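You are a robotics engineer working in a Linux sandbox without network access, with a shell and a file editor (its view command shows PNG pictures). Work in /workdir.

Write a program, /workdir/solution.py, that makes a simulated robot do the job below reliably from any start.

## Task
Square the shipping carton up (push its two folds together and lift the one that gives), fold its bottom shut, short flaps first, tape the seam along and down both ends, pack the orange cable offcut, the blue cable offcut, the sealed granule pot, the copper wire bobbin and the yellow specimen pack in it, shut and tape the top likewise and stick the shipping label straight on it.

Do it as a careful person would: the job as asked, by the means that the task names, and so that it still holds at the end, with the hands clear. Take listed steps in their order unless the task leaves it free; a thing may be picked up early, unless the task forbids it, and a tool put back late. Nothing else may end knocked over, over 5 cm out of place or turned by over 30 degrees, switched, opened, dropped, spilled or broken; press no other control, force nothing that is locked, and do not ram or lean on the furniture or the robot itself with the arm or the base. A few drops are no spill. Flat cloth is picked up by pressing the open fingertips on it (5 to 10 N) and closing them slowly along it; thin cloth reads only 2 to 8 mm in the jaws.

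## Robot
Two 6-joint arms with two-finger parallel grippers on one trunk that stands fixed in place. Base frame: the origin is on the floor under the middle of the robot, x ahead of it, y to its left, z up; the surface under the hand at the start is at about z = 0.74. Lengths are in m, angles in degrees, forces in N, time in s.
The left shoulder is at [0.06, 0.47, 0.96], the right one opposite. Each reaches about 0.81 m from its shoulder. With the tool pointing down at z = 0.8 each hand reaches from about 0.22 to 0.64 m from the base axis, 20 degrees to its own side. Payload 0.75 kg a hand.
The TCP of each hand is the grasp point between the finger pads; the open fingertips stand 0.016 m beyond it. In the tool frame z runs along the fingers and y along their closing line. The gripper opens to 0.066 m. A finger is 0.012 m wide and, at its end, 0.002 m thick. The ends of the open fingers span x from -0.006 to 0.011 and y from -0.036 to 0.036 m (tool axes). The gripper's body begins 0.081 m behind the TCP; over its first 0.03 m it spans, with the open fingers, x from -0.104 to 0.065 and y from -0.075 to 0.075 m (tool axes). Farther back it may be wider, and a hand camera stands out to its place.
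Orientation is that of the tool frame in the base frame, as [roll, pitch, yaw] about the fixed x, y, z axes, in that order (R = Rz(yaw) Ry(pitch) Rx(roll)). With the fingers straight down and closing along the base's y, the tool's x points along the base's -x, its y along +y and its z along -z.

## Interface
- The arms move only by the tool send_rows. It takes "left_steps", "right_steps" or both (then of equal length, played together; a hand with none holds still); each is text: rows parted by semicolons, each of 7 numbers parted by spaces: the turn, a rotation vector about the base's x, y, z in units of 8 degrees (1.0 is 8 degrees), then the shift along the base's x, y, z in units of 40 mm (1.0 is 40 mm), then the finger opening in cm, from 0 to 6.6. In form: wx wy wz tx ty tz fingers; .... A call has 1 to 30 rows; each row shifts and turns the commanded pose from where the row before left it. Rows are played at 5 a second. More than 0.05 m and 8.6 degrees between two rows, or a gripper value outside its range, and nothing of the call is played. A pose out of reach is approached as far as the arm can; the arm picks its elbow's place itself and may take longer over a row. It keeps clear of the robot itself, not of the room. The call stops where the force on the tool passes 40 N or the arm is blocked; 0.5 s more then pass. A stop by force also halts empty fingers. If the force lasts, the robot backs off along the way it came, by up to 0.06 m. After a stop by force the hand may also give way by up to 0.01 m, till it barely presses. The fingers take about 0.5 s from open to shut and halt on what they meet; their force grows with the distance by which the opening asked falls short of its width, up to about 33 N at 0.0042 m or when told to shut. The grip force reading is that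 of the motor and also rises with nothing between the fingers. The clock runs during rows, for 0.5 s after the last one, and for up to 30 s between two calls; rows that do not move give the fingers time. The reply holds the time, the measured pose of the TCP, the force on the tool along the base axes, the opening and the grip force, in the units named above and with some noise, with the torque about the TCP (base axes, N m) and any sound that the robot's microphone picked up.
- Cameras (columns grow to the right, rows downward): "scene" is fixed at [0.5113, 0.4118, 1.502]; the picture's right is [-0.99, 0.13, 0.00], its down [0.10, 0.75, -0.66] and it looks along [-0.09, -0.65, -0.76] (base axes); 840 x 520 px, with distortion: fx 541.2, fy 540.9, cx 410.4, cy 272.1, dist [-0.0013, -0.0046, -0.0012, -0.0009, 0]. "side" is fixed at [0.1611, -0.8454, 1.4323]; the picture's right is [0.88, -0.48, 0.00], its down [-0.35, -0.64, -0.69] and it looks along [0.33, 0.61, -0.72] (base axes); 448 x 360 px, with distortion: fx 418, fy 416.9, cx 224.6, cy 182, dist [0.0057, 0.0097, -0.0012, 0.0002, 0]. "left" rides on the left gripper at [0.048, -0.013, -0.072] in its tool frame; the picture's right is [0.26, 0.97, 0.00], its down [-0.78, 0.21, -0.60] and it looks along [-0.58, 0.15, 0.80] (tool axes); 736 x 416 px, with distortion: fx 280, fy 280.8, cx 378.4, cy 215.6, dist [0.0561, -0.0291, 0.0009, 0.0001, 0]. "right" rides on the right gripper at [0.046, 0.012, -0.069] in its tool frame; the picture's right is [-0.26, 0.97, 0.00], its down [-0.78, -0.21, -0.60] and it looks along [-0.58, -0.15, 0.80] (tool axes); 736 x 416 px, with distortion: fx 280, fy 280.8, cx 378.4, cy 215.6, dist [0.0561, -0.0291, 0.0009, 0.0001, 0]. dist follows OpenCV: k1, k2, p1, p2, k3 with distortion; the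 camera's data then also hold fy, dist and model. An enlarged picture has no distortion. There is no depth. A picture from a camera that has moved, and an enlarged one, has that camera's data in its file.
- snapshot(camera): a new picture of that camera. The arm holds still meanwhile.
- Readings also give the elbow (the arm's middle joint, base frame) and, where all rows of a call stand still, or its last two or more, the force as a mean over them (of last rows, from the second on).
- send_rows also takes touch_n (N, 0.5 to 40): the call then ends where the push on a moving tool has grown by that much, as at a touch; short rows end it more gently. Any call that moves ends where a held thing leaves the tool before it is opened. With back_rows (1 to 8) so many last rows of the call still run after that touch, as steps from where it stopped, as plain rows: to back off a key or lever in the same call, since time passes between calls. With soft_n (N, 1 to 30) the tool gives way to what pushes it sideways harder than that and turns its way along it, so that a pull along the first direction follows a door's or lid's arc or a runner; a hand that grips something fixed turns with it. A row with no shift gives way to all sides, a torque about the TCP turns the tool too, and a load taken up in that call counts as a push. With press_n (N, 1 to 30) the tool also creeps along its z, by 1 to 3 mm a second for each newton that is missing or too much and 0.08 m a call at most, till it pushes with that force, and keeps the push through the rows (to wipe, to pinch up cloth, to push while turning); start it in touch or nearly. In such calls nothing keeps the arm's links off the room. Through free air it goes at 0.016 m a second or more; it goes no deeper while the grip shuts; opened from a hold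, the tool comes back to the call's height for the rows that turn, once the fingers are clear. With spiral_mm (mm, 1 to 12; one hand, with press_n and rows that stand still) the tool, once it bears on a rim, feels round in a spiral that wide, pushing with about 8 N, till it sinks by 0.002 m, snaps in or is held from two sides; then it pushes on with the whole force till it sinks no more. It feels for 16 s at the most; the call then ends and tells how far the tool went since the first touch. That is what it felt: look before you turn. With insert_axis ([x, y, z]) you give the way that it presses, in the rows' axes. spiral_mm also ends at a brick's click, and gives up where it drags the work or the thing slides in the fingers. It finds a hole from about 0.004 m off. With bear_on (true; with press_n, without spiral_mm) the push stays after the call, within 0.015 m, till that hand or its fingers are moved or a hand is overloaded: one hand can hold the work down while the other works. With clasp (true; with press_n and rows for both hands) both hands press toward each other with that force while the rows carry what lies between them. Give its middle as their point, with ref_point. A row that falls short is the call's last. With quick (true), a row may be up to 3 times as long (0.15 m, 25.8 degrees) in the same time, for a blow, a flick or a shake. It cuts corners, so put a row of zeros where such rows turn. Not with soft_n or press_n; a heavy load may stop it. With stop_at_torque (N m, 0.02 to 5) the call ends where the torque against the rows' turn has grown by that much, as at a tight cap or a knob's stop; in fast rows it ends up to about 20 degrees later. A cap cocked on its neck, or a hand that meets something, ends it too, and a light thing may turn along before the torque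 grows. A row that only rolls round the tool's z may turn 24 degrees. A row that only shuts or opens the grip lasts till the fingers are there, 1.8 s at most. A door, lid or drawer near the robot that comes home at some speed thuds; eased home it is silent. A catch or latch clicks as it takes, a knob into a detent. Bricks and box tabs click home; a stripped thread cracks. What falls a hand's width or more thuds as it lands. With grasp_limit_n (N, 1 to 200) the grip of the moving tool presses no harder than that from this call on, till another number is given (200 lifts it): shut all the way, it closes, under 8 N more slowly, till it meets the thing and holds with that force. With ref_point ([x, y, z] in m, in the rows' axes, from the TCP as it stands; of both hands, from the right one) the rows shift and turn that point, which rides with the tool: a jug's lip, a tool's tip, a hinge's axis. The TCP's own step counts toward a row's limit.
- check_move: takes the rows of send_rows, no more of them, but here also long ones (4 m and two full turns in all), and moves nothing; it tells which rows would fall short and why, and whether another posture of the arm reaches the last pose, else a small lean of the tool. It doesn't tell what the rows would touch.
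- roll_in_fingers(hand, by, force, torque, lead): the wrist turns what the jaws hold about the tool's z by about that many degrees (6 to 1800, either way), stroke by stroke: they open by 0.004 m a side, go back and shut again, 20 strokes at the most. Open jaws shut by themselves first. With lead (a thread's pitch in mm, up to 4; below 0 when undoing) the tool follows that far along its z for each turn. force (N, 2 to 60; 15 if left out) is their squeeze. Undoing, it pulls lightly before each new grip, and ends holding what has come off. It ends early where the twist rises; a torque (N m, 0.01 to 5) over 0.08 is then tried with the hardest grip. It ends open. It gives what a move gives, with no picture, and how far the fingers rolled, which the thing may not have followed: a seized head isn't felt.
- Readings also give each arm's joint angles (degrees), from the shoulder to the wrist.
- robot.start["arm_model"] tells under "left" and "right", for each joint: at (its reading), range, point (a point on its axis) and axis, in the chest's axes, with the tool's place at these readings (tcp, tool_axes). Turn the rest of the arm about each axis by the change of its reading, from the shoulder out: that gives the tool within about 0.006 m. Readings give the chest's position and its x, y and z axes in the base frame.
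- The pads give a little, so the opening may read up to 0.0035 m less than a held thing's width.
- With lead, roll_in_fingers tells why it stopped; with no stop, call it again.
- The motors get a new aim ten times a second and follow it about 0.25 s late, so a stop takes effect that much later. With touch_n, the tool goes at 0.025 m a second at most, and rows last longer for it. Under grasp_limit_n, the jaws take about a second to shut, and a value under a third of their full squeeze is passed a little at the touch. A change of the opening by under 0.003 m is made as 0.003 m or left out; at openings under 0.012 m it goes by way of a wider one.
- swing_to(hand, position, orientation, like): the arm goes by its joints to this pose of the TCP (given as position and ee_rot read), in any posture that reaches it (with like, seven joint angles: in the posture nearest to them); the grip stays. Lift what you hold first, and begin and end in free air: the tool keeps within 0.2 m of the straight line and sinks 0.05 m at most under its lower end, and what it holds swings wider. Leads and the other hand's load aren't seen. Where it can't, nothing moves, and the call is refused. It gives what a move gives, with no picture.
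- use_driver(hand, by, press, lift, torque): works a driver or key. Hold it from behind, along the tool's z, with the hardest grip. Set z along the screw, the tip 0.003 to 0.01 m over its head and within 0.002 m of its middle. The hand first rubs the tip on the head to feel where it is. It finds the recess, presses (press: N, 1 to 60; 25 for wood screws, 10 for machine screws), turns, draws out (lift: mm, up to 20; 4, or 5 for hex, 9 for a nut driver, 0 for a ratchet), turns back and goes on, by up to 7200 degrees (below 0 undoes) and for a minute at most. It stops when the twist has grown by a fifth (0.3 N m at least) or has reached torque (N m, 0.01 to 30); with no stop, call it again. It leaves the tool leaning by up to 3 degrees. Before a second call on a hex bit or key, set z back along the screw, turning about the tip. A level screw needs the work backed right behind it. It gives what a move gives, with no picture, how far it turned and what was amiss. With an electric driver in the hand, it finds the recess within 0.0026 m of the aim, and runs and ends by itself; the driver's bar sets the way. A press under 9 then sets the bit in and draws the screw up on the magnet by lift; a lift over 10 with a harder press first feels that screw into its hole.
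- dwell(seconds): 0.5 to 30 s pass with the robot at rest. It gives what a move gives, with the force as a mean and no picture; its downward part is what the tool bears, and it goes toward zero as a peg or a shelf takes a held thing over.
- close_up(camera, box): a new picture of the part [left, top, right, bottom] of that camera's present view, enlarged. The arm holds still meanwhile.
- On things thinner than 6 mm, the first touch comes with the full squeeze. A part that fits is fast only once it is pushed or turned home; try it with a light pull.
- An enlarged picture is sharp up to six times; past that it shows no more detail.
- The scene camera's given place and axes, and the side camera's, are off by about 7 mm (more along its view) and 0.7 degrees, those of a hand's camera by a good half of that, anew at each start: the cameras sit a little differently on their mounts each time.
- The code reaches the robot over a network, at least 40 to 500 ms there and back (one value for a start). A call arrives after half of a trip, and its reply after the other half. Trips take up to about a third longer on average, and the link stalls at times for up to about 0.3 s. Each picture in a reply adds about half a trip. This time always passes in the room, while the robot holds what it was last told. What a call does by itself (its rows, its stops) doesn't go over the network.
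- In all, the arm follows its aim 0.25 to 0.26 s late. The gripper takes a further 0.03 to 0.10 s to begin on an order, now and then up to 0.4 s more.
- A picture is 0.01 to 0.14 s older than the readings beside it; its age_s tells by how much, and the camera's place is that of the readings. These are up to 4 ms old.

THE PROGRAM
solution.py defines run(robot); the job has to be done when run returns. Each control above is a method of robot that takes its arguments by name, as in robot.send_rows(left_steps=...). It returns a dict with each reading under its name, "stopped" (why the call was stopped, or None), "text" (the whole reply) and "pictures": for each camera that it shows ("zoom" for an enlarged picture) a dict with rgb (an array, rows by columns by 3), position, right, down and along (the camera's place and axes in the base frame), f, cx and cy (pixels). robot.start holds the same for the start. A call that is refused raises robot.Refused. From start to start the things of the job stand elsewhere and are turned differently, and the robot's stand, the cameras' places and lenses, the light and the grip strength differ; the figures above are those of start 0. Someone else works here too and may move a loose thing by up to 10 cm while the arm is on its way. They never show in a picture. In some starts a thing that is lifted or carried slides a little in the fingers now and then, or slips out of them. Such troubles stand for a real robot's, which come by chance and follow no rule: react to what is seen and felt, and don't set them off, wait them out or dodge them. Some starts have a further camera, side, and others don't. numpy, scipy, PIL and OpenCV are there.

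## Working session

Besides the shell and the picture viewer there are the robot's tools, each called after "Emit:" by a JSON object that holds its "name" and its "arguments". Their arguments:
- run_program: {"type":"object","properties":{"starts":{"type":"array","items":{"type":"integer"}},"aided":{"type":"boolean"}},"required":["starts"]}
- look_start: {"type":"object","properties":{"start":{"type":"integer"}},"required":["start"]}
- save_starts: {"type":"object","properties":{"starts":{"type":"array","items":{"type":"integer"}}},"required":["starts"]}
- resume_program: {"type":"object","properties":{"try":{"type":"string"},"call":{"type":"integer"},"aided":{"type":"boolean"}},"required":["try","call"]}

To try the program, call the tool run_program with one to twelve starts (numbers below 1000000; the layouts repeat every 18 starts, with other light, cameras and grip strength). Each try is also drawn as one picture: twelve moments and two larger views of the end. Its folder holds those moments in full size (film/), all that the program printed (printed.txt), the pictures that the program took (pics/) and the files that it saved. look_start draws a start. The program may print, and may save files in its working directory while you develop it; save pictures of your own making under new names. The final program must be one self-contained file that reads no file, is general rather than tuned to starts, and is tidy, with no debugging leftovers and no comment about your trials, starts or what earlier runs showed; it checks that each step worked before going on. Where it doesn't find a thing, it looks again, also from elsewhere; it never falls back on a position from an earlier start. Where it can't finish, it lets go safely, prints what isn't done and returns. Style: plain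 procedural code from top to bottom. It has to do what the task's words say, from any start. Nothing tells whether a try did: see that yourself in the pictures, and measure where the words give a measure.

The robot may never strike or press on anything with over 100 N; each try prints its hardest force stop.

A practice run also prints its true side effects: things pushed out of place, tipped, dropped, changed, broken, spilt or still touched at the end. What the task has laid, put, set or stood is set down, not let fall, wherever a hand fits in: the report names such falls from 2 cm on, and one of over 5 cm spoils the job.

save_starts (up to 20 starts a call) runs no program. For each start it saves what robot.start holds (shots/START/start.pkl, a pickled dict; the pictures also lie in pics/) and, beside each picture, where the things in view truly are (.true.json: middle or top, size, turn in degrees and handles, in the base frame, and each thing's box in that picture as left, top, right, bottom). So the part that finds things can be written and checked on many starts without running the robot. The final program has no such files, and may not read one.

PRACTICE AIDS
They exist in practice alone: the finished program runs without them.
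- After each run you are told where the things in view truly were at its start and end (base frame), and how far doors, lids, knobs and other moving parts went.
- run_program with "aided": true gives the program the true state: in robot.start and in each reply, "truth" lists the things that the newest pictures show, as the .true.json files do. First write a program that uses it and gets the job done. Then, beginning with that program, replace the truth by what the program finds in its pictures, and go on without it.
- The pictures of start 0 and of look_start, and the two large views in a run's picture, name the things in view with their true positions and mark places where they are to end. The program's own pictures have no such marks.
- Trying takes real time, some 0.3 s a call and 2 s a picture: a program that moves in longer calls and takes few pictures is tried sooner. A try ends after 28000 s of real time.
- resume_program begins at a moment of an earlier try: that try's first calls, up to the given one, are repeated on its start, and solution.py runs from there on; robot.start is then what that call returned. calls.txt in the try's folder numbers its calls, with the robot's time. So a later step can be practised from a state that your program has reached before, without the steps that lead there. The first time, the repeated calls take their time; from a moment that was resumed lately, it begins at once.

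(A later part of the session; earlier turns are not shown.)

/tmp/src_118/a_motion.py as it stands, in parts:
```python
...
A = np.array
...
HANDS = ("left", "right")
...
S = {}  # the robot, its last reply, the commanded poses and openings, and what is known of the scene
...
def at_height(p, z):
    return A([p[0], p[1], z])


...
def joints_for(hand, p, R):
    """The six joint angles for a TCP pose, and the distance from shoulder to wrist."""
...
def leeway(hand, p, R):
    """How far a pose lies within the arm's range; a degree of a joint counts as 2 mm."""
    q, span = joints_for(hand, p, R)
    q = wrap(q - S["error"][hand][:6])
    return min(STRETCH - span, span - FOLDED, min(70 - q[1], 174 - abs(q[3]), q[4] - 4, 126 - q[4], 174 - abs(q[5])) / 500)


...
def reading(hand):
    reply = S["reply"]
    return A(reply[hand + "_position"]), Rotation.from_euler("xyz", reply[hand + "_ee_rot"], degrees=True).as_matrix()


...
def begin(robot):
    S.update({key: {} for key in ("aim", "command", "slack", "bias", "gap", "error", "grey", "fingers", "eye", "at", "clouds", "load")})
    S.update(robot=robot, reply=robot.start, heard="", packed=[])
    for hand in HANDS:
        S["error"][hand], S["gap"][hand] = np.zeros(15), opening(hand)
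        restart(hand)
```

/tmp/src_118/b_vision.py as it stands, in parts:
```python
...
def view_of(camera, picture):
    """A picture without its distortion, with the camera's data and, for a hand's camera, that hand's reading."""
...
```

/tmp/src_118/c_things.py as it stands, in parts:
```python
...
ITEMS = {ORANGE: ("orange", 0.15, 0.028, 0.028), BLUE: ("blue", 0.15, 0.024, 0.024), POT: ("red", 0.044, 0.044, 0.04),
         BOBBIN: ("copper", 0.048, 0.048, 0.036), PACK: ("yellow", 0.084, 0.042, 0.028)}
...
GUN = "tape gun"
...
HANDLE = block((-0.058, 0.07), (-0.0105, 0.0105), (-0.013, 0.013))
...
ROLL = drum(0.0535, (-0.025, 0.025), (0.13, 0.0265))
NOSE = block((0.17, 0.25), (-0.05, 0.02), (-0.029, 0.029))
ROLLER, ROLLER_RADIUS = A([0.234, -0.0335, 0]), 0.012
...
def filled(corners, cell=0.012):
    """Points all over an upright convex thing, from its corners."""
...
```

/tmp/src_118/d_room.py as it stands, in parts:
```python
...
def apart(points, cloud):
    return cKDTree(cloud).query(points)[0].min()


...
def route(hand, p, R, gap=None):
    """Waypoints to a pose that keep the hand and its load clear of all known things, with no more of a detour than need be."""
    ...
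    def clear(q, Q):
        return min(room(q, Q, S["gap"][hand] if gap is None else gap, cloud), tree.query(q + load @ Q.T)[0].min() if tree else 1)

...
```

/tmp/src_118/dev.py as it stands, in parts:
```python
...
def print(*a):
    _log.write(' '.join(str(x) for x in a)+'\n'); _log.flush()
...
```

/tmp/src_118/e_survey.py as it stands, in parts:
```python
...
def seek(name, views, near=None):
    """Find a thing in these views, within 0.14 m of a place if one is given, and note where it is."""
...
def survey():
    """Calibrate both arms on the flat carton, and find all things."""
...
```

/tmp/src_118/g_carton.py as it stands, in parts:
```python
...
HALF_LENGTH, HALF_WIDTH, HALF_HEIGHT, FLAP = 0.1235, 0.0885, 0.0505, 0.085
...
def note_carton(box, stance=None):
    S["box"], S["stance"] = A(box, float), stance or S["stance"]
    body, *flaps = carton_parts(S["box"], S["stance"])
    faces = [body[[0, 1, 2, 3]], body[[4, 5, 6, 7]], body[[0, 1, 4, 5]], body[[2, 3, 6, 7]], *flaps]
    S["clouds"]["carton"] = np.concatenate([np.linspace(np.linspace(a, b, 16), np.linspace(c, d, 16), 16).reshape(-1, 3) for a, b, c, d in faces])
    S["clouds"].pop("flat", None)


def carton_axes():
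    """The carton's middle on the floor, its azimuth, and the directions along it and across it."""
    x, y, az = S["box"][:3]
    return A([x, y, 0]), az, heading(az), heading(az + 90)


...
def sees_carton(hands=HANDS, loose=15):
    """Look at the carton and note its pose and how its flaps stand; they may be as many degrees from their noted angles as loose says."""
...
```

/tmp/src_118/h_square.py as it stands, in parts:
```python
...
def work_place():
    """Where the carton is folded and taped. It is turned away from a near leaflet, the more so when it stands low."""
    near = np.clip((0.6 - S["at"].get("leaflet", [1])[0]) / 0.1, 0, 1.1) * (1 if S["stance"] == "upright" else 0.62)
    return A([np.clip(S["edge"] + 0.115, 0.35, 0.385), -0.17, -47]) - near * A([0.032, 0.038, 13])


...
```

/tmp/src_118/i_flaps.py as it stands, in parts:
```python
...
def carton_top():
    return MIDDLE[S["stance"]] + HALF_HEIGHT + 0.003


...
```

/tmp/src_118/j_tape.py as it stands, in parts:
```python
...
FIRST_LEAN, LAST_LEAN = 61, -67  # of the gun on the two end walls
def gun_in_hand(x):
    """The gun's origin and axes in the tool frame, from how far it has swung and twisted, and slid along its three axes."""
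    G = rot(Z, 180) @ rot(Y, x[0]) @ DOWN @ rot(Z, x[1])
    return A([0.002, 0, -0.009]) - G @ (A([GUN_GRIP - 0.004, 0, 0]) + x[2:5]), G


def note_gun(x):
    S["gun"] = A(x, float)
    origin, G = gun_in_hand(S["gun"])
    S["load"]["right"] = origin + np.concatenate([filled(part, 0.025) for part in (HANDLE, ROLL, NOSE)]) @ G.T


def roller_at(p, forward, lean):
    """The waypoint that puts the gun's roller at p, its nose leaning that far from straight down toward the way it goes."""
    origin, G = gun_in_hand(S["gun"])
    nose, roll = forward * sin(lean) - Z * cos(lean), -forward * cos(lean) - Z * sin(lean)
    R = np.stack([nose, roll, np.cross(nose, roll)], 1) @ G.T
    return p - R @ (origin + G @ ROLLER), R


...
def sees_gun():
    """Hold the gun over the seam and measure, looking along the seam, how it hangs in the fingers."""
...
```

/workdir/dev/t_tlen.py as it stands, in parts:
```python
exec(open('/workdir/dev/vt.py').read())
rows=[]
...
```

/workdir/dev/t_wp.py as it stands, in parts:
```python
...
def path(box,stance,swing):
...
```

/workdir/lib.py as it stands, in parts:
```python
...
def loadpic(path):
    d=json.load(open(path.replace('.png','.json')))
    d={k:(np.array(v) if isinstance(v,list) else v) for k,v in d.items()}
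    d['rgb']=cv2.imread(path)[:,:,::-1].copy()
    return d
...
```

View /tmp/a.png

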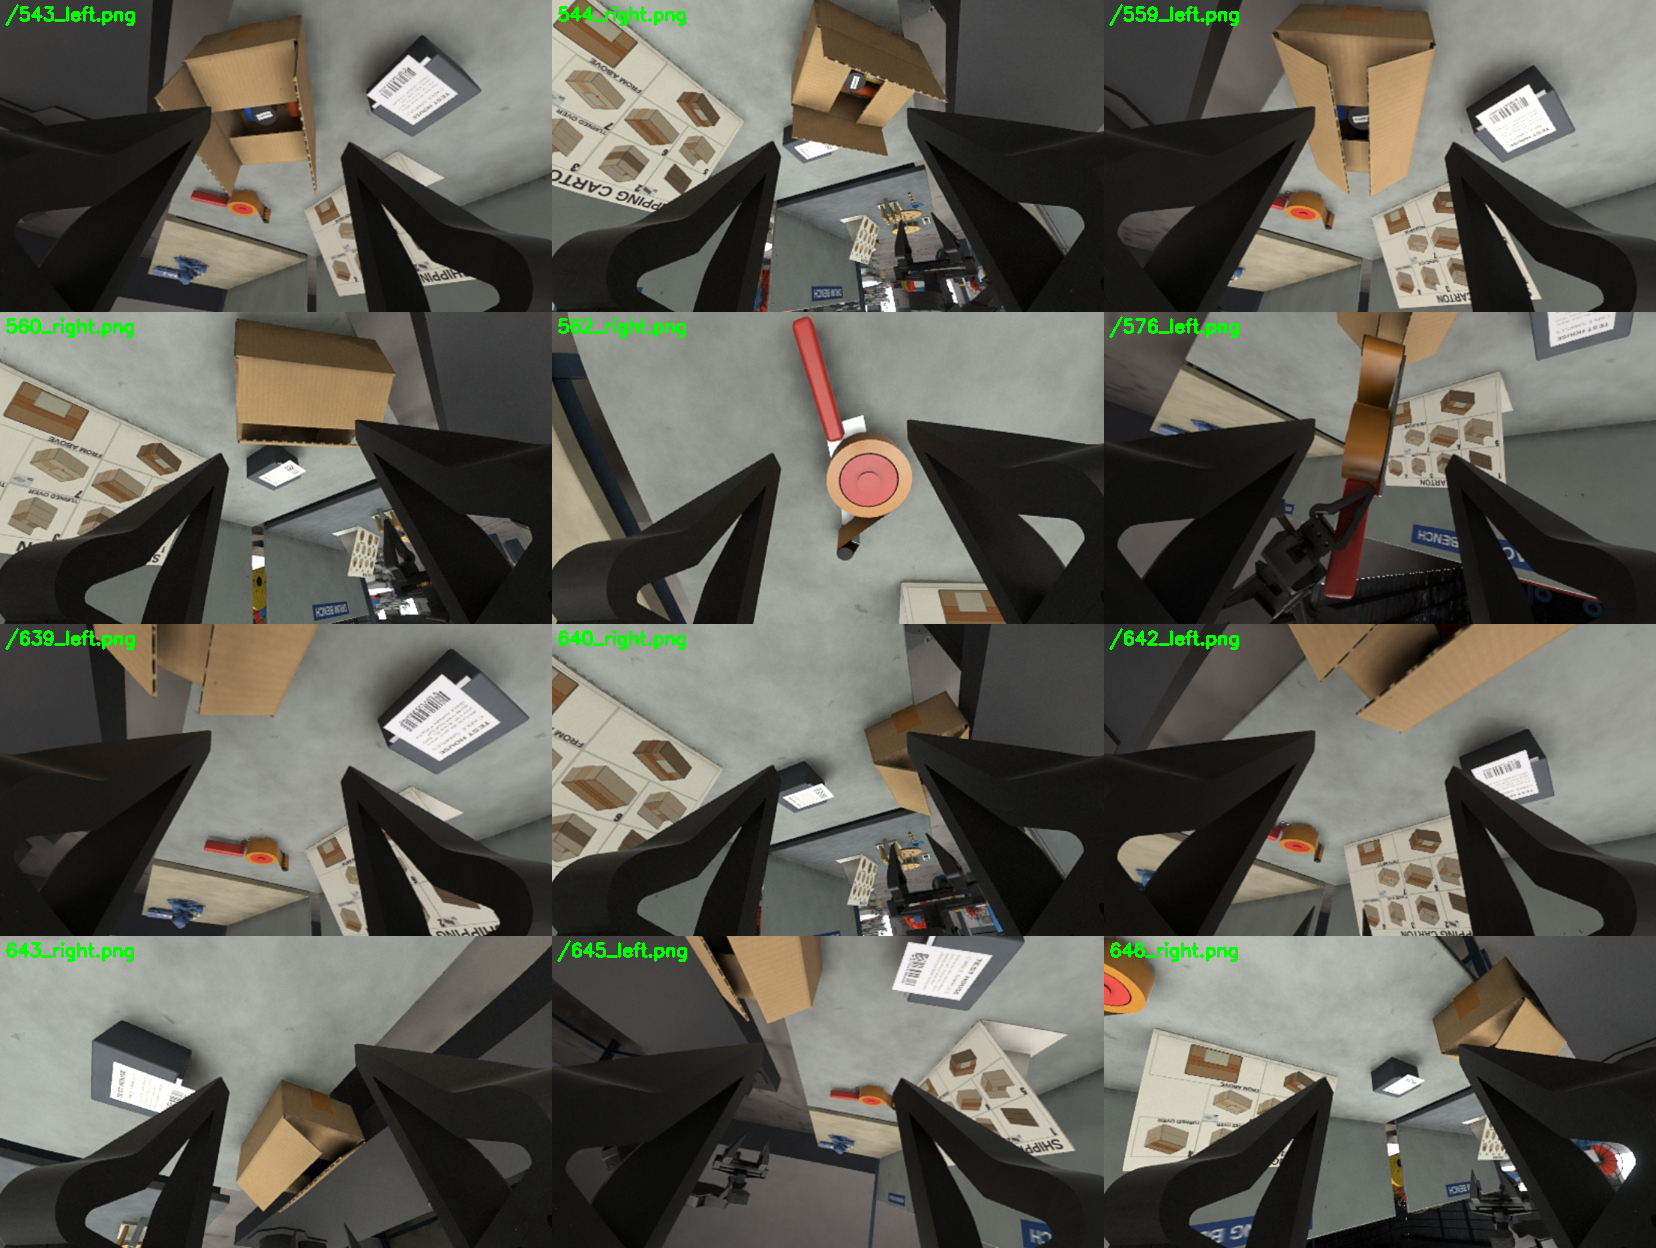

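```bash
cd /workdir && sed -n 495,545p runs/118_start230/calls.txt | awk '{printf "%s:%s:%s  ", $1,$2,substr($4,1,4)}'; echo; grep -n "tape_seam\|sees_gun\|take_gun" runs/117_start140/trace.txt | tail -52 | cut -c1-150
```

```text
495:1205.7:send  496:1207.5:send  497:1209.3:send  498:1210.9:send  499:1216.8:dwel  500:1220.1:send  501:1221.8:send  502:1224.1:send  503:1224.5:snap  504:1224.9:snap  505:1227.9:send  506:1228.2:snap  507:1235.5:send  508:1236.8:send  509:1237.9:send  510:1239.1:send  511:1242.3:send  512:1245.7:send  513:1250.1:send  514:1252.8:send  515:1254.5:send  516:1261.3:send  517:1263.2:send  518:1265.3:send  519:1265.6:snap  520:1270.2:send  521:1271.5:send  522:1272.7:send  523:1274.7:send  524:1279.6:send  525:1281.8:send  526:1283.7:send  527:1285.2:send  528:1286.6:send  529:1288.1:send  530:1291.1:send  531:1293.0:send  532:1294.4:send  533:1295.9:send  534:1297.3:send  535:1300.8:send  536:1302.7:send  537:1304.2:send  538:1305.6:send  539:1307.0:send  540:1313.1:send  541:1315.8:send  542:1322.6:send  543:1323.7:send  544:1324.9:send  545:1327.9:send  
137:185 t469 roll:1619<tape_wall:1632<tape_seam:1640 r(597 -377 939) e(1 0 -3) F(16 -4 -7) g21.9
139:186 t471 roll:1619<tape_wall:1632<tape_seam:1640 r(592 -376 942) e(4 -7 0) F(18 -9 -6) g21.9
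141:187 t477 roll:1619<tape_wall:1635<tape_seam:1640 r(589 -365 1002) e(4 0 0) F(0 0 -9) g21.9
142:188 t479 tape_seam:1641<tape_up:1686 l(327 -119 936) e(-4 -5 30) F(3 -9 9) g65.7
143:190 t487 roll:1619<tape_seam:1642<tape_up:1686 r(491 -253 1136) e(7 1 3) F(10 2 1) g21.9
144:191 t488 settle:263<tape_seam:1643<tape_up:1686 r(485 -254 1133) e(0 0 0) F(10 2 0) g21.9
146:192 t492 roll:1619<tape_seam:1644<tape_up:1686 r(479 -261 1114) e(-3 -3 22) F(7 1 10) g21.9
148:193 t496 roll:1619<tape_seam:1645<tape_up:1686 r(435 -212 1113) e(-4 -3 20) F(7 3 9) g21.9
149:194 t498 tape_seam:1646<tape_up:1686 l(444 -9 1010) e(-6 -2 5) F(7 -10 0) g65.7
152:196 t509 roll:1619<tape_seam:1647<tape_up:1686 r(318 -82 1115) e(-6 0 21) F(-2 -6 3) g21.9
154:198 t518 roll:1619<tape_seam:1648<tape_up:1686 r(188 64 1037) e(-8 0 -4) F(2 -16 -6) g21.9
155:199 t520 travel:777<hold_down:1625<tape_seam:1649 l(370 -124 1005) e(-3 -1 0) F(-10 12 -3) g0.0
156:200 t525 hold_down:1626<tape_seam:1649<tape_up:1686 l(373 -130 935) e(0 -7 40) F(6 -8 23) g0.0
157:201 t528 roll:1619<tape_seam:1650<tape_up:1686 r(188 63 1006) e(-9 -1 -4) F(-1 2 0) g21.9
158:202 t530 roll:1619<tape_wall:1632<tape_seam:1651 r(201 60 1005) e(-7 0 -5) F(-2 16 -6) g21.9
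160:203 t532 roll:1619<tape_wall:1632<tape_seam:1651 r(203 54 1008) e(-13 2 -2) F(-5 19 -5) g21.9
162:204 t536 roll:1619<tape_wall:1635<tape_seam:1651 r(204 49 972) e(-15 1 -2) F(-5 6 -1) g22.2
163:205 t542 roll:1619<tape_seam:1652<tape_up:1686 r(241 14 1178) e(-6 6 1) F(0 1 -9) g22.2
164:206 t545 tape_seam:1653<tape_up:1686 l(491 -17 994) e(-1 -1 0) F(-13 9 -3) g0.0
430:528 t1282 travel:777<look_from:810<take_gun:1555 r(414 -644 940) e(-1 1 -2) F(-8 5 -3) g66.0
431:531 t1291 travel:777<take_gun:1559<tape_up:1684 r(410 -655 792) e(-2 1 1) F(1 -1 3) g45.0
432:532 t1292 settle:263<take_gun:1560<tape_up:1684 r(412 -657 790) e(-1 -1 -2) F(6 -6 -4) g45.0
433:533 t1293 touch:253<take_gun:1561<tape_up:1684 r(416 -657 787) e(2 -1 2) F(-5 4 2) g45.0
434:534 t1296 touch:253<take_gun:1561<tape_up:1684 r(434 -652 746) e(2 1 2) F(-5 2 5) g45.0
435:535 t1300 grip:243<take_gun:1562<tape_up:1684 r(436 -653 746) e(4 0 2) F(-3 1 2) g21.9
436:536 t1304 take_gun:1563<tape_up:1684 r(434 -651 840) e(-1 1 -6) F(6 -5 -8) g21.9
437:537 t1307 take_gun:1564<tape_up:1684 r(436 -656 920) e(1 -4 -6) F(1 0 -10) g21.9
438:538 t1308 grip:243<take_gun:1565<tape_up:1684 r(436 -655 921) e(1 -3 -5) F(1 -1 -9) g21.9
439:540 t1317 travel:777<sees_gun:1591<tape_up:1685 r(435 -206 1112) e(7 -5 -5) F(0 0 0) g21.9
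440:541 t1319 travel:777<look_from:810<sees_gun:1599 l(307 -98 1117) e(-1 -4 -2) F(-3 10 -4) g65.7
441:543 t1324 travel:777<tape_seam:1637<tape_up:1686 r(596 -389 857) e(-6 3 -5) F(11 -3 -8) g21.9
442:544 t1325 settle:263<tape_seam:1638<tape_up:1686 r(601 -393 859) e(-1 -1 -4) F(-12 4 -2) g21.9
443:545 t1326 settle:263<tape_seam:1638<tape_up:1686 r(603 -393 862) e(1 -1 0) F(-1 0 -8) g21.9
444:546 t1329 travel:777<hold_down:1625<tape_seam:1639 l(373 -161 924) e(0 5 0) F(-2 4 2) g65.7
445:547 t1334 hold_down:1626<tape_seam:1639<tape_up:1686 l(375 -176 851) e(2 -9 41) F(-2 6 19) g65.7
447:548 t1336 roll:1619<tape_wall:1632<tape_seam:1640 r(592 -384 863) e(1 -3 1) F(16 -8 -9) g21.9
449:549 t1342 roll:1619<tape_wall:1635<tape_seam:1640 r(584 -370 924) e(1 0 2) F(2 -1 -8) g21.9
450:550 t1345 tape_seam:1641<tape_up:1686 l(328 -120 851) e(1 -5 26) F(1 -8 6) g65.7
451:552 t1353 roll:1619<tape_seam:1642<tape_up:1686 r(483 -256 1059) e(4 0 5) F(9 2 -2) g21.9
452:553 t1354 settle:263<tape_seam:1643<tape_up:1686 r(479 -255 1054) e(0 1 0) F(10 3 -2) g21.9
454:554 t1357 roll:1619<tape_seam:1644<tape_up:1686 r(482 -259 1037) e(4 -1 23) F(7 1 17) g21.9
456:555 t1362 roll:1619<tape_seam:1645<tape_up:1686 r(436 -212 1037) e(1 -2 23) F(7 2 11) g21.9
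457:556 t1364 tape_seam:1646<tape_up:1686 l(443 -7 923) e(-3 0 -1) F(6 -10 0) g65.7
460:558 t1375 roll:1619<tape_seam:1647<tape_up:1686 r(322 -80 1039) e(3 1 24) F(-1 -7 8) g21.9
461:560 t1384 roll:1619<tape_seam:1648<tape_up:1686 r(190 66 956) e(-3 -1 -6) F(1 -14 -4) g21.9
462:561 t1386 travel:777<hold_down:1625<tape_seam:1649 l(367 -123 920) e(-2 0 -4) F(-8 10 0) g0.0
463:562 t1391 hold_down:1626<tape_seam:1649<tape_up:1686 l(372 -131 850) e(3 -7 36) F(2 -2 18) g0.0
464:563 t1394 roll:1619<tape_seam:1650<tape_up:1686 r(187 66 926) e(-6 0 -5) F(-2 5 -1) g21.9
466:564 t1396 roll:1619<tape_wall:1632<tape_seam:1651 r(193 65 927) e(-11 2 -4) F(-7 18 -7) g21.9
467:565 t1399 roll:1619<tape_wall:1635<tape_seam:1651 r(199 56 893) e(-13 3 -1) F(-7 8 0) g23.1
468:566 t1406 roll:1619<tape_seam:1652<tape_up:1686 r(242 16 1094) e(-2 7 -3) F(0 4 -6) g22.8
469:567 t1409 tape_seam:1653<tape_up:1686 l(488 -17 915) e(0 0 1) F(-11 8 -1) g0.0
```

```bash
cd /workdir && python3 - <<'E'
import cv2,numpy as np,glob
d='runs/118_start221/pics/'
fs=[d+n+'.png' for n in '021_left 024_left 026_left 029_left 031_left 035_left 039_left 041_left 079_left 081_left 253_left 255_left'.split()]
ims=[cv2.resize(cv2.imread(f),(552,312)) for f in fs]
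for im,f in zip(ims,fs): cv2.putText(im,f[-13:],(5,20),0,0.6,(0,255,0),2)
cv2.imwrite('/tmp/a.png',np.vstack([np.hstack(ims[i:i+3]) for i in range(0,12,3)]))
E
```

```text
(no output)
```

View /tmp/a.png

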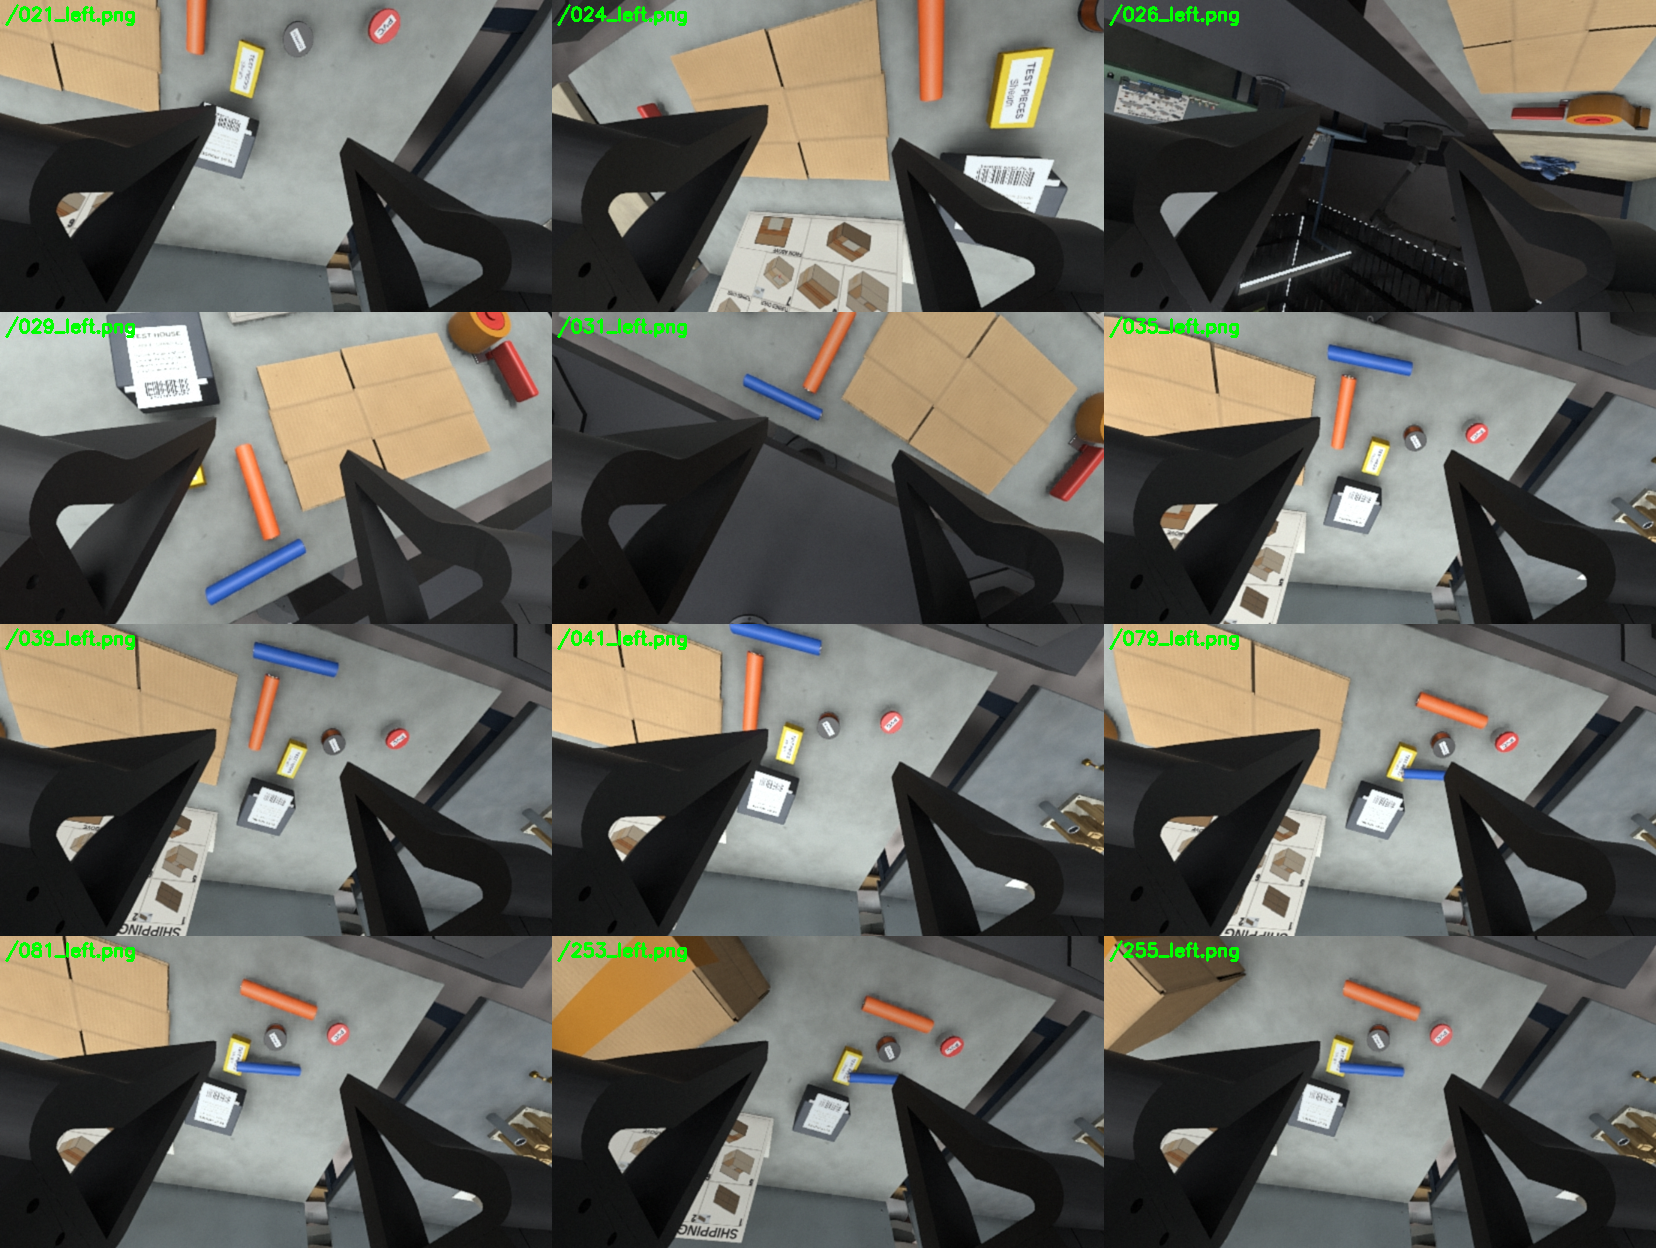

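```bash
cd /workdir && cat lib.py | head -30; cat > solution.py <<'E'
def run(robot):
    print(robot.start["text"][:900])
    r = robot.snapshot(camera="scene")
    for t in r.get("truth", []):
        if t["name"] in ("shipping carton", "red tape gun", "shipping carton inside top"): print({k: t[k] for k in t if k in ("name", "centre", "yaw", "tilt")})
    robot.snapshot(camera="side")
    robot.snapshot(camera="left")
    robot.snapshot(camera="right")
E
```

```text
import numpy as np, cv2, json, glob, os
def loadpic(path):
    d=json.load(open(path.replace('.png','.json')))
    d={k:(np.array(v) if isinstance(v,list) else v) for k,v in d.items()}
    d['rgb']=cv2.imread(path)[:,:,::-1].copy()
    return d
def project(p,P):
    P=np.asarray(P,float); d=P-p['position']
    z=d@p['along']; x=d@p['right']/z; y=d@p['down']/z
    if 'dist' in p:
        k1,k2,p1,p2,k3=p['dist']; r2=x*x+y*y; s=1+k1*r2+k2*r2*r2+k3*r2**3
        x,y=x*s+2*p1*x*y+p2*(r2+2*x*x), y*s+p1*(r2+2*y*y)+2*p2*x*y
    return np.stack([p['f']*x+p['cx'],p.get('fy',p['f'])*y+p['cy']],-1)
def ray(p,uv):
    uv=np.asarray(uv,float)
    K=np.array([[p['f'],0,p['cx']],[0,p.get('fy',p['f']),p['cy']],[0,0,1]])
    n=cv2.undistortPointsIter(uv.reshape(-1,1,2),K,np.array(p.get('dist',np.zeros(5)),float),None,None,(3,30,1e-9)).reshape(uv.shape)
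    return n[...,:1]*p['right']+n[...,1:]*p['down']+p['along']
def onz(p,uv,z):
    r=ray(p,uv); return p['position']+r*((z-p['position'][2])/r[...,2:])
def planeview(p,o,ex,ey,w,h,res):
    gx,gy=np.meshgrid(np.arange(int(w/res))*res,np.arange(int(h/res))*res)
    P=np.array(o)+gx[...,None]*np.array(ex)+gy[...,None]*np.array(ey)
    uv=project(p,P).astype(np.float32)
    return cv2.remap(p['rgb'],uv[...,0],uv[...,1],cv2.INTER_CUBIC)
def mont(ims,cols,out,size=None):
    ims=[cv2.imread(i) if isinstance(i,str) else i for i in ims]
    if size is None: size=(max(i.shape[1] for i in ims),max(i.shape[0] for i in ims))
    res=[]
    for i in ims:
```

Emit:
{"name": "save_starts", "arguments": {"starts": [221,230]}}

```text
shots/221: start.pkl, pics/000_scene.true.json, pics/000_right.true.json, pics/000_left.true.json, pics/000_side.true.json
shots/230: start.pkl, pics/000_scene.true.json, pics/000_right.true.json, pics/000_left.true.json, pics/000_side.true.json
```

Emit:
{"name": "resume_program", "arguments": {"try": "118_start230", "call": 524, "aided": true}}

```text
start 230: the program ran to its end; ended at 1282 s after 4 calls; force stops 1, the hardest at 40 N; side effects: ship carton back top is still touched; ship carton front top is still touched; ship gun is still touched; picture: runs/120_start230/film.png
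truly, at the start (base frame, m): shipping carton middle [0.44, -0.215, 0.742], turned -90.0 degrees; orange cable offcut middle [0.375, -0.04, 0.754], turned 0.0 degrees; shipping carton inside top [0.395, -0.215, 0.828], turned -90.0 degrees; blue cable offcut middle [0.375, 0.02, 0.752], turned 0.0 degrees; sealed granule pot middle [0.378, 0.122, 0.76], turned 159.0 degrees; copper wire bobbin middle [0.504, 0.208, 0.758], turned 161.0 degrees; yellow specimen pack middle [0.51, 0.115, 0.754], turned -90.0 degrees; shipping label middle [0.56, 0.0, 0.815], turned -90.0 degrees; shipping carton left bottom flap middle [0.35, -0.18, 0.749], turned to 0.0 degrees (shut 90.0, open 0.0); shipping carton front bottom flap middle [0.346, -0.215, 0.742], turned to 0.0 degrees (shut 90.0, open 0.0); shipping carton left wall middle [0.44, -0.18, 0.749], turned to 2.0 degrees (shut 90.0, open 0.0); shipping carton left top flap middle [0.53, -0.18, 0.749], turned to 0.0 degrees (shut 90.0, open 0.0); shipping carton back bottom flap middle [0.346, -0.385, 0.752], turned to 0.0 degrees (shut 90.0, open 0.0); shipping carton front top flap middle [0.534, -0.215, 0.742], turned to 0.0 degrees (shut 90.0, open 0.0); shipping carton back wall middle [0.44, -0.385, 0.752], turned to 178.0 degrees (shut 90.0, open 0.0); shipping carton right bottom flap middle [0.35, -0.42, 0.745], turned to -0.0 degrees (shut 90.0, open 0.0)
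truly, at the end (base frame, m): shipping carton middle [0.427, -0.1, 0.792], turned -56.0 degrees; shipping label middle [0.56, 0.0, 0.815], turned -90.0 degrees; shipping carton front top flap middle [0.391, -0.124, 0.843], turned to 90.3 degrees (shut 90.0, open 0.0); shipping carton back top flap middle [0.319, -0.174, 0.843], turned to 90.3 degrees (shut 90.0, open 0.0); shipping carton right top flap middle [0.399, -0.215, 0.839], turned to 90.5 degrees (shut 90.0, open 0.0); shipping carton left top flap middle [0.312, -0.083, 0.839], turned to 90.0 degrees (shut 90.0, open 0.0); shipping carton back wall middle [0.283, -0.197, 0.792], turned to 90.6 degrees (shut 90.0, open 0.0); shipping carton right wall middle [0.423, -0.25, 0.792], turned to 89.4 degrees (shut 90.0, open 0.0); red tape gun middle [0.492, -0.378, 0.816], turned 166.0 degrees; leaflet middle [0.819, -0.35, 0.873], turned -90.0 degrees; label feeder middle [0.586, 0.0, 0.777], turned -90.0 degrees
truly, parts that move: shipping carton left bottom flap turns from 90 (shut) to 0 (open) degrees: 0 at the start, -28.3 to 144.2 on the way, 89.7 at the end; shipping carton front bottom flap turns from 90 (shut) to 0 (open) degrees: 0 at the start, 0 to 90.3 on the way, 90 at the end; shipping carton left wall turns from 90 (shut) to 0 (open) degrees: 2 at the start, 2 to 135 on the way, 89.4 at the end; shipping carton left top flap turns from 90 (shut) to 0 (open) degrees: 0 at the start, -26.2 to 137 on the way, 90 at the end; shipping carton back bottom flap turns from 90 (shut) to 0 (open) degrees: 0 at the start, 0 to 90.3 on the way, 90 at the end; shipping carton front top flap turns from 90 (shut) to 0 (open) degrees: 0 at the start, -3.6 to 90.3 on the way, 90.3 at the end; shipping carton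 back wall turns from 90 (shut) to 0 (open) degrees: 178 at the start, 45 to 178 on the way, 90.6 at the end; shipping carton right bottom flap turns from 90 (shut) to 0 (open) degrees: -0 at the start, -34.5 to 148.8 on the way, 89.7 at the end
time_s: 1279.6
left_position: [0.3624, -0.1662, 0.8624]
left_ee_rot: [178.0, 53.2, 125.0]
left_contact_force: [-2.0, 4.8, 17.4]
left_moment: [0.19, -0.22, 0.12]
left_finger_gap: 0.066
left_grip_force: 0.1
left_joint angles: [68.1, 51.8, 0.0, 61.1, -40.3, 19.4, 46.6]
left_elbow: [0.1619, 0.217, 1.0989]
right_position: [0.6002, -0.4121, 0.871]
right_ee_rot: [110.2, 15.8, -178.3]
right_contact_force: [-2.1, 3.3, 7.8]
right_moment: [0.59, 0.81, -0.36]
right_finger_gap: 0.0238
right_grip_force: 25.5
right_joint angles: [-13.9, 55.2, 0.0, 63.8, 68.4, 88.9, -47.2]
right_elbow: [0.3321, -0.537, 1.0819]
left joints allow a turn about the tool's z of: [220.0, -130.0]
chest position: [-0.0001, 0.0004, 0.9599]
chest axes: [[1.0, 0.0, 0.0003], [0.0, 1.0, -0.0002], [-0.0003, 0.0002, 1.0]]
stops so far: 1, the hardest at 40 N
{'name': 'shipping carton', 'centre': [0.427, -0.1, 0.792], 'yaw': -56.0, 'tilt': 90}
```

```bash
cd /workdir; cp /tmp/solution_118.py solution.py; ls runs/120_start230/pics; python3 - <<'E'
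import cv2,numpy as np,glob
fs=sorted(glob.glob('runs/120_start230/pics/*.png'))[-4:]
print(fs)
ims=[cv2.resize(cv2.imread(f),(840,520)) for f in fs]
cv2.imwrite('/tmp/a.png',np.vstack([np.hstack(ims[i:i+2]) for i in range(0,4,2)]))
E
cat runs/120_start230/calls.txt | sed -n 515,530p
```

```text
583_scene.json
583_scene.png
584_side.json
584_side.png
585_left.json
585_left.png
586_right.json
586_right.png
['runs/120_start230/pics/583_scene.png', 'runs/120_start230/pics/584_side.png', 'runs/120_start230/pics/585_left.png', 'runs/120_start230/pics/586_right.png']
515 1254.5 s send_rows
516 1261.3 s send_rows
517 1263.2 s send_rows
518 1265.3 s send_rows
519 1265.6 s snapshot
520 1270.2 s send_rows
521 1271.5 s send_rows
522 1272.7 s send_rows
523 1274.7 s send_rows
524 1279.6 s send_rows
525 1279.9 s snapshot
526 1280.5 s snapshot
527 1281.0 s snapshot
528 1281.4 s snapshot
```

View /tmp/a.png

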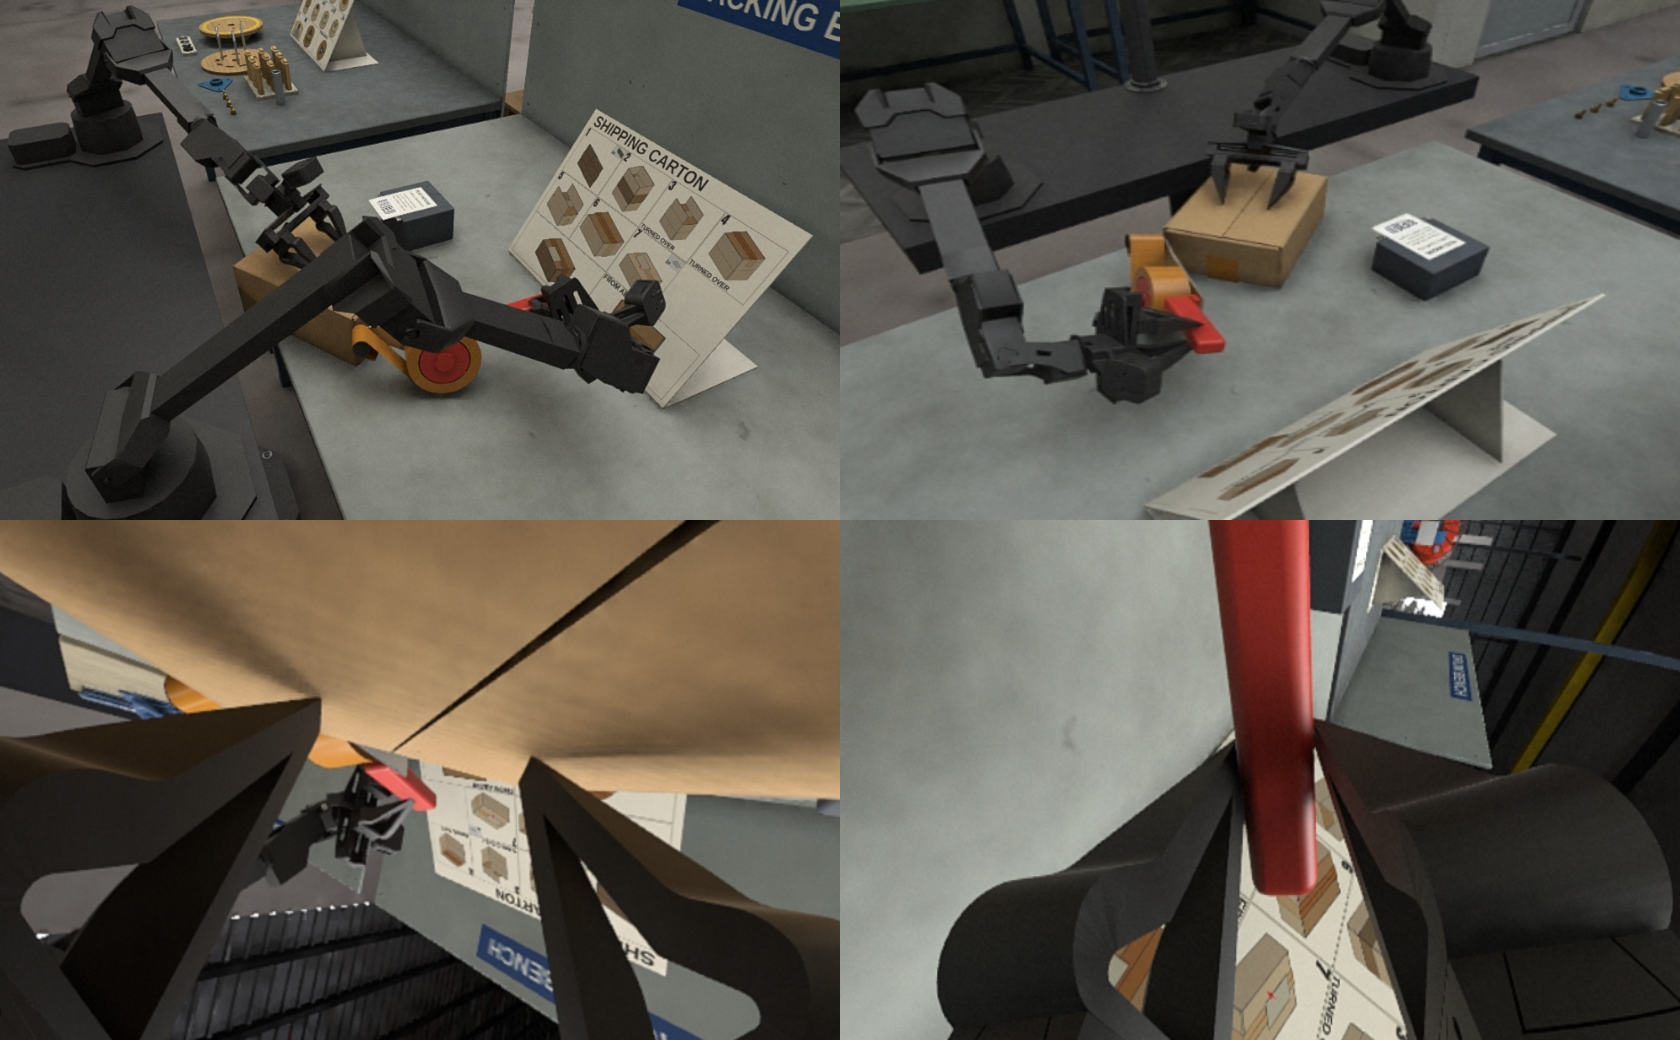

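```bash
cd /workdir && cat > dev/rp.py <<'E'
# rebuild the state of an unaided run from its pictures
exec(open('/workdir/dev/vt.py').read())
def replay(run,start):
    global FILES,EYE
    st=pickle.load(open(f'/workdir/shots/{start}/start.pkl','rb')); S.clear()
    class Rb: pass
    rb=Rb(); rb.start=st; begin(rb); S['reply']=dict(st); EYE={}
    for h in HANDS:
        p,R=reading(h); pic=st['pictures'][h]; EYE[h]=((A(pic['position'])-p)@R, R.T@A([pic[k] for k in('right','down','along')]).T)
    FILES=sorted([f for f in glob.glob(f'/workdir/runs/{run}_start{start}/pics/*.png') if '/000' not in f])
def vw(f):
    if isinstance(f,int): f=[g for g in FILES if os.path.basename(g).startswith('%03d_'%f)][0]
    h='left' if 'left' in f else 'right'; pic=lib.loadpic(f); R=A([pic[k] for k in('right','down','along')]).T@EYE[h][1].T
    U,_,Vt=np.linalg.svd(R); R=U@Vt
    S['reply'].update({h+'_position':pic['position']-R@EYE[h][0],h+'_ee_rot':Rotation.from_matrix(R).as_euler('xyz',degrees=True),h+'_finger_gap':0.066})
    v=view_of(h,pic); v['file']=os.path.basename(f); return v
def offline_survey():
    global travel,look_from,search,SV
    it=iter(FILES); SV=[]
    keep=travel,look_from,search
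    travel=lambda **k:None
    def look_from(h,*a):
        SV.append(vw(next(it))); return SV[-1]
    search=lambda n:print('search',n)
    survey(); travel,look_from,search=keep
E
cat > /tmp/t1.py <<'E'
exec(open('/workdir/dev/rp.py').read())
replay(118,221); offline_survey()
np.set_printoptions(precision=3)
for k,v in S['at'].items(): print(k,v)
V=[vw(39),vw(41)]
for n in ITEMS: print(n,seek(n,V,S['at'][n]),S['at'][n])
V=[vw(79),vw(81)]
for n in ITEMS: print(n,seek(n,V,S['at'][n]),S['at'][n])
V=[vw(253),vw(255)]
for n in ITEMS: print(n,seek(n,V,S['at'][n]),S['at'][n])
E
python3 /tmp/t1.py
```

```text
flat [  0.426  -0.179 -94.684]
leaflet [ 0.667 -0.174  0.   ]
tape gun [ 0.398 -0.506 -2.575]
label [ 0.562  0.149 -8.888]
orange cable offcut [ 0.366  0.091 -3.277]
blue cable offcut [  0.258   0.13  -87.367]
sealed granule pot [  0.339   0.373 -90.443]
copper wire bobbin [ 0.384  0.252 39.598]
yellow specimen pack [ 0.45   0.175 -6.037]
orange cable offcut True [ 0.37   0.091 -3.347]
blue cable offcut True [  0.259   0.13  -87.282]
sealed granule pot True [  0.339   0.373 -90.146]
copper wire bobbin True [ 0.384  0.252 37.513]
yellow specimen pack True [ 0.452  0.176 -6.433]
orange cable offcut True [ 0.313  0.243 86.094]
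blue cable offcut True [  0.464   0.267 -79.291]
sealed granule pot True [  0.339   0.373 -90.136]
copper wire bobbin True [ 0.383  0.251 37.472]
yellow specimen pack True [ 0.453  0.176 -7.563]
orange cable offcut True [ 0.312  0.243 86.126]
blue cable offcut True [  0.466   0.255 -79.729]
sealed granule pot True [  0.339   0.373 -90.17 ]
copper wire bobbin True [ 0.384  0.252 37.55 ]
yellow specimen pack True [ 0.452  0.176 -7.118]
```

```bash
cd /workdir && cat > /tmp/t2.py <<'E'
exec(open('/workdir/dev/rp.py').read())
replay(118,230); offline_survey()
np.set_printoptions(precision=3)
print(S['error'], S['edge'])
for n in ITEMS: S['clouds'].pop(n)
S['clouds'].pop(GUN)
travel0=travel
travel=lambda **k:None
note_carton(np.r_[work_place(),0,88,88,53,53],'upright')
it=iter([559,560]); look=lambda h:vw(next(it))
print(sees_carton(),S['box'])
note_gun([47,0,0,0,0])
centre,az,e,n=carton_axes()
p0,R0=roller_at(at_height(centre, carton_top() + 0.1) + e * 0.03, -e, 0)
S['aim']['right']=(p0,R0); S['gap']['right']=0
pose0=pose
pose=lambda h:(p0,R0)
it=iter([576]); look_from=lambda *a:vw(576); has_gun=lambda:True
print(sees_gun(),S['gun'])
top=at_height(centre,carton_top()); wall=HALF_LENGTH+ROLLER_RADIUS
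p1,R1=roller_at(top+e*(wall+0.02)-Z*0.04,-e,FIRST_LEAN)
print(p1,Rotation.from_matrix(R1).as_euler('xyz',degrees=True))
way=route('right',p1,R1)
o,G=gun_in_hand(S['gun'])
dense=o+np.concatenate([filled(part,0.006) for part in (HANDLE,ROLL,NOSE)])@G.T
for p,R,_ in way:
    r=p+R@(o+G@ROLLER)-top
    print(p,'roller',A([r@e,r@n,r[2]]),'clear %.3f %.3f'%(apart(p+S['load']['right']@R.T,S['clouds']['carton']),apart(p+dense@R.T,S['clouds']['carton'])),'low %.3f'%(p+dense@R.T)[:,2].min(),'leeway %.3f'%leeway('right',p,R),joints_for('right',p,R)[0].round())
E
python3 /tmp/t2.py
```

```text
{'left': array([ 0.153,  0.035,  0.035,  0.963,  1.283, -3.429,  0.003, -0.003, -0.   ,  0.003, -0.002,  0.001,  0.206, -0.032, -0.301]), 'right': array([ 0.659,  0.041, -0.165, -0.993, -2.168, -1.944, -0.003,  0.003, -0.   , -0.001, -0.001, -0.004, -0.007,  0.136,  0.052])} 0.258Traceback (most recent call last):
  File "/tmp/t2.py", line 9, in <module>
    note_carton(np.r_[work_place(),0,88,88,53,53],'upright')
                      ~~~~~~~~~~^^
  File "/workdir/src/h_square.py", line 144, in work_place
    near = np.clip((0.6 - S["at"].get("leaflet", [1])[0]) / 0.1, 0, 1.1) * (1 if S["stance"] == "upright" else 0.62)
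                                                                                 ~^^^^^^^^^^
KeyError: 'stance'
```

```bash
cd /workdir && sed -i "s/^travel0=travel/S['stance']='upright'/" /tmp/t2.py && python3 /tmp/t2.py; python3 - <<'E'
import cv2,numpy as np
d='/workdir/runs/118_start221/pics/'
a=[cv2.imread(d+n+'.png') for n in('044_left','062_left')]
b=[cv2.imread('/workdir/runs/118_start230/pics/576_left.png'),cv2.imread('/workdir/runs/118_start230/pics/'+sorted(__import__('os').listdir('/workdir/runs/118_start230/pics'))[0].replace('.json','.png'))]
import glob
print([f[-13:] for f in sorted(glob.glob('/workdir/runs/118_start230/pics/2*.png'))])
cv2.imwrite('/tmp/a.png',np.vstack([np.hstack(a),np.hstack([b[0],b[0]])]))
E
```

```text
{'left': array([ 0.153,  0.035,  0.035,  0.963,  1.283, -3.429,  0.003, -0.003, -0.   ,  0.003, -0.002,  0.001,  0.206, -0.032, -0.301]), 'right': array([ 0.659,  0.041, -0.165, -0.993, -2.168, -1.944, -0.003,  0.003, -0.   , -0.001, -0.001, -0.004, -0.007,  0.136,  0.052])} 0.258
True [  0.376  -0.163 -49.164   0.075  86.488  87.405  54.989  54.845]
True [44.88   0.047  0.002 -0.     0.002]
[ 0.596 -0.408  0.867] [111.324  20.061 179.531]
[ 0.406 -0.222  1.155] roller [ 0.03  -0.029  0.127] clear 0.063 0.063 low 0.959 leeway 0.105 [ 33. -13.  96.   6.  54.  -9.]
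[ 0.388 -0.237  1.181] roller [ 0.03  -0.053  0.153] clear 0.092 0.089 low 0.985 leeway 0.115 [ 33. -16.  94.   7.  59.  -9.]
[ 0.408 -0.261  1.156] roller [ 0.047 -0.07   0.133] clear 0.078 0.069 low 0.959 leeway 0.119 [ 25. -12.  93.  14.  64. -16.]
[ 0.427 -0.284  1.13 ] roller [ 0.062 -0.083  0.115] clear 0.069 0.059 low 0.935 leeway 0.111 [ 18.  -8.  92.  20.  69. -21.]
[ 0.447 -0.308  1.105] roller [ 0.075 -0.093  0.1  ] clear 0.058 0.048 low 0.914 leeway 0.102 [ 11.  -3.  90.  26.  73. -26.]
[ 0.467 -0.331  1.079] roller [ 0.089 -0.098  0.087] clear 0.049 0.038 low 0.895 leeway 0.095 [  5.   3.  89.  32.  76. -30.]
[ 0.487 -0.355  1.054] roller [ 0.103 -0.099  0.075] clear 0.040 0.029 low 0.878 leeway 0.088 [ -0.  10.  86.  37.  80. -34.]
[ 0.507 -0.379  1.029] roller [ 0.118 -0.096  0.064] clear 0.032 0.022 low 0.863 leeway 0.081 [ -5.  17.  83.  42.  83. -38.]
[ 0.527 -0.402  1.003] roller [ 0.134 -0.089  0.053] clear 0.028 0.017 low 0.849 leeway 0.076 [-10.  24.  80.  48.  86. -41.]
[ 0.547 -0.426  0.978] roller [ 0.153 -0.078  0.042] clear 0.027 0.017 low 0.837 leeway 0.071 [-14.  32.  76.  54.  89. -44.]
[ 0.567 -0.449  0.952] roller [ 0.175 -0.065  0.031] clear 0.033 0.030 low 0.825 leeway 0.061 [-18.  39.  72.  60.  91. -46.]
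[ 0.587 -0.473  0.927] roller [ 0.199 -0.05   0.02 ] clear 0.056 0.056 low 0.814 leeway 0.045 [-21.  47.  67.  67.  93. -49.]
[ 0.587 -0.473  0.891] roller [ 0.199 -0.05  -0.016] clear 0.053 0.053 low 0.778 leeway 0.038 [-21.  51.  67.  67.  91. -52.]
[ 0.591 -0.44   0.879] roller [ 0.177 -0.025 -0.028] clear 0.032 0.032 low 0.766 leeway 0.038 [-17.  51.  70.  68.  87. -54.]
[ 0.596 -0.408  0.867] roller [ 0.156  0.    -0.04 ] clear 0.011 0.011 low 0.754 leeway 0.036 [-14.  52.  71.  70.  84. -54.]
['/208_left.png', '/247_left.png', '248_right.png', '/250_left.png', '252_right.png', '/254_left.png', '/256_left.png', '/269_left.png', '270_right.png', '/290_left.png', '291_right.png', '/293_left.png', '/297_left.png']
```

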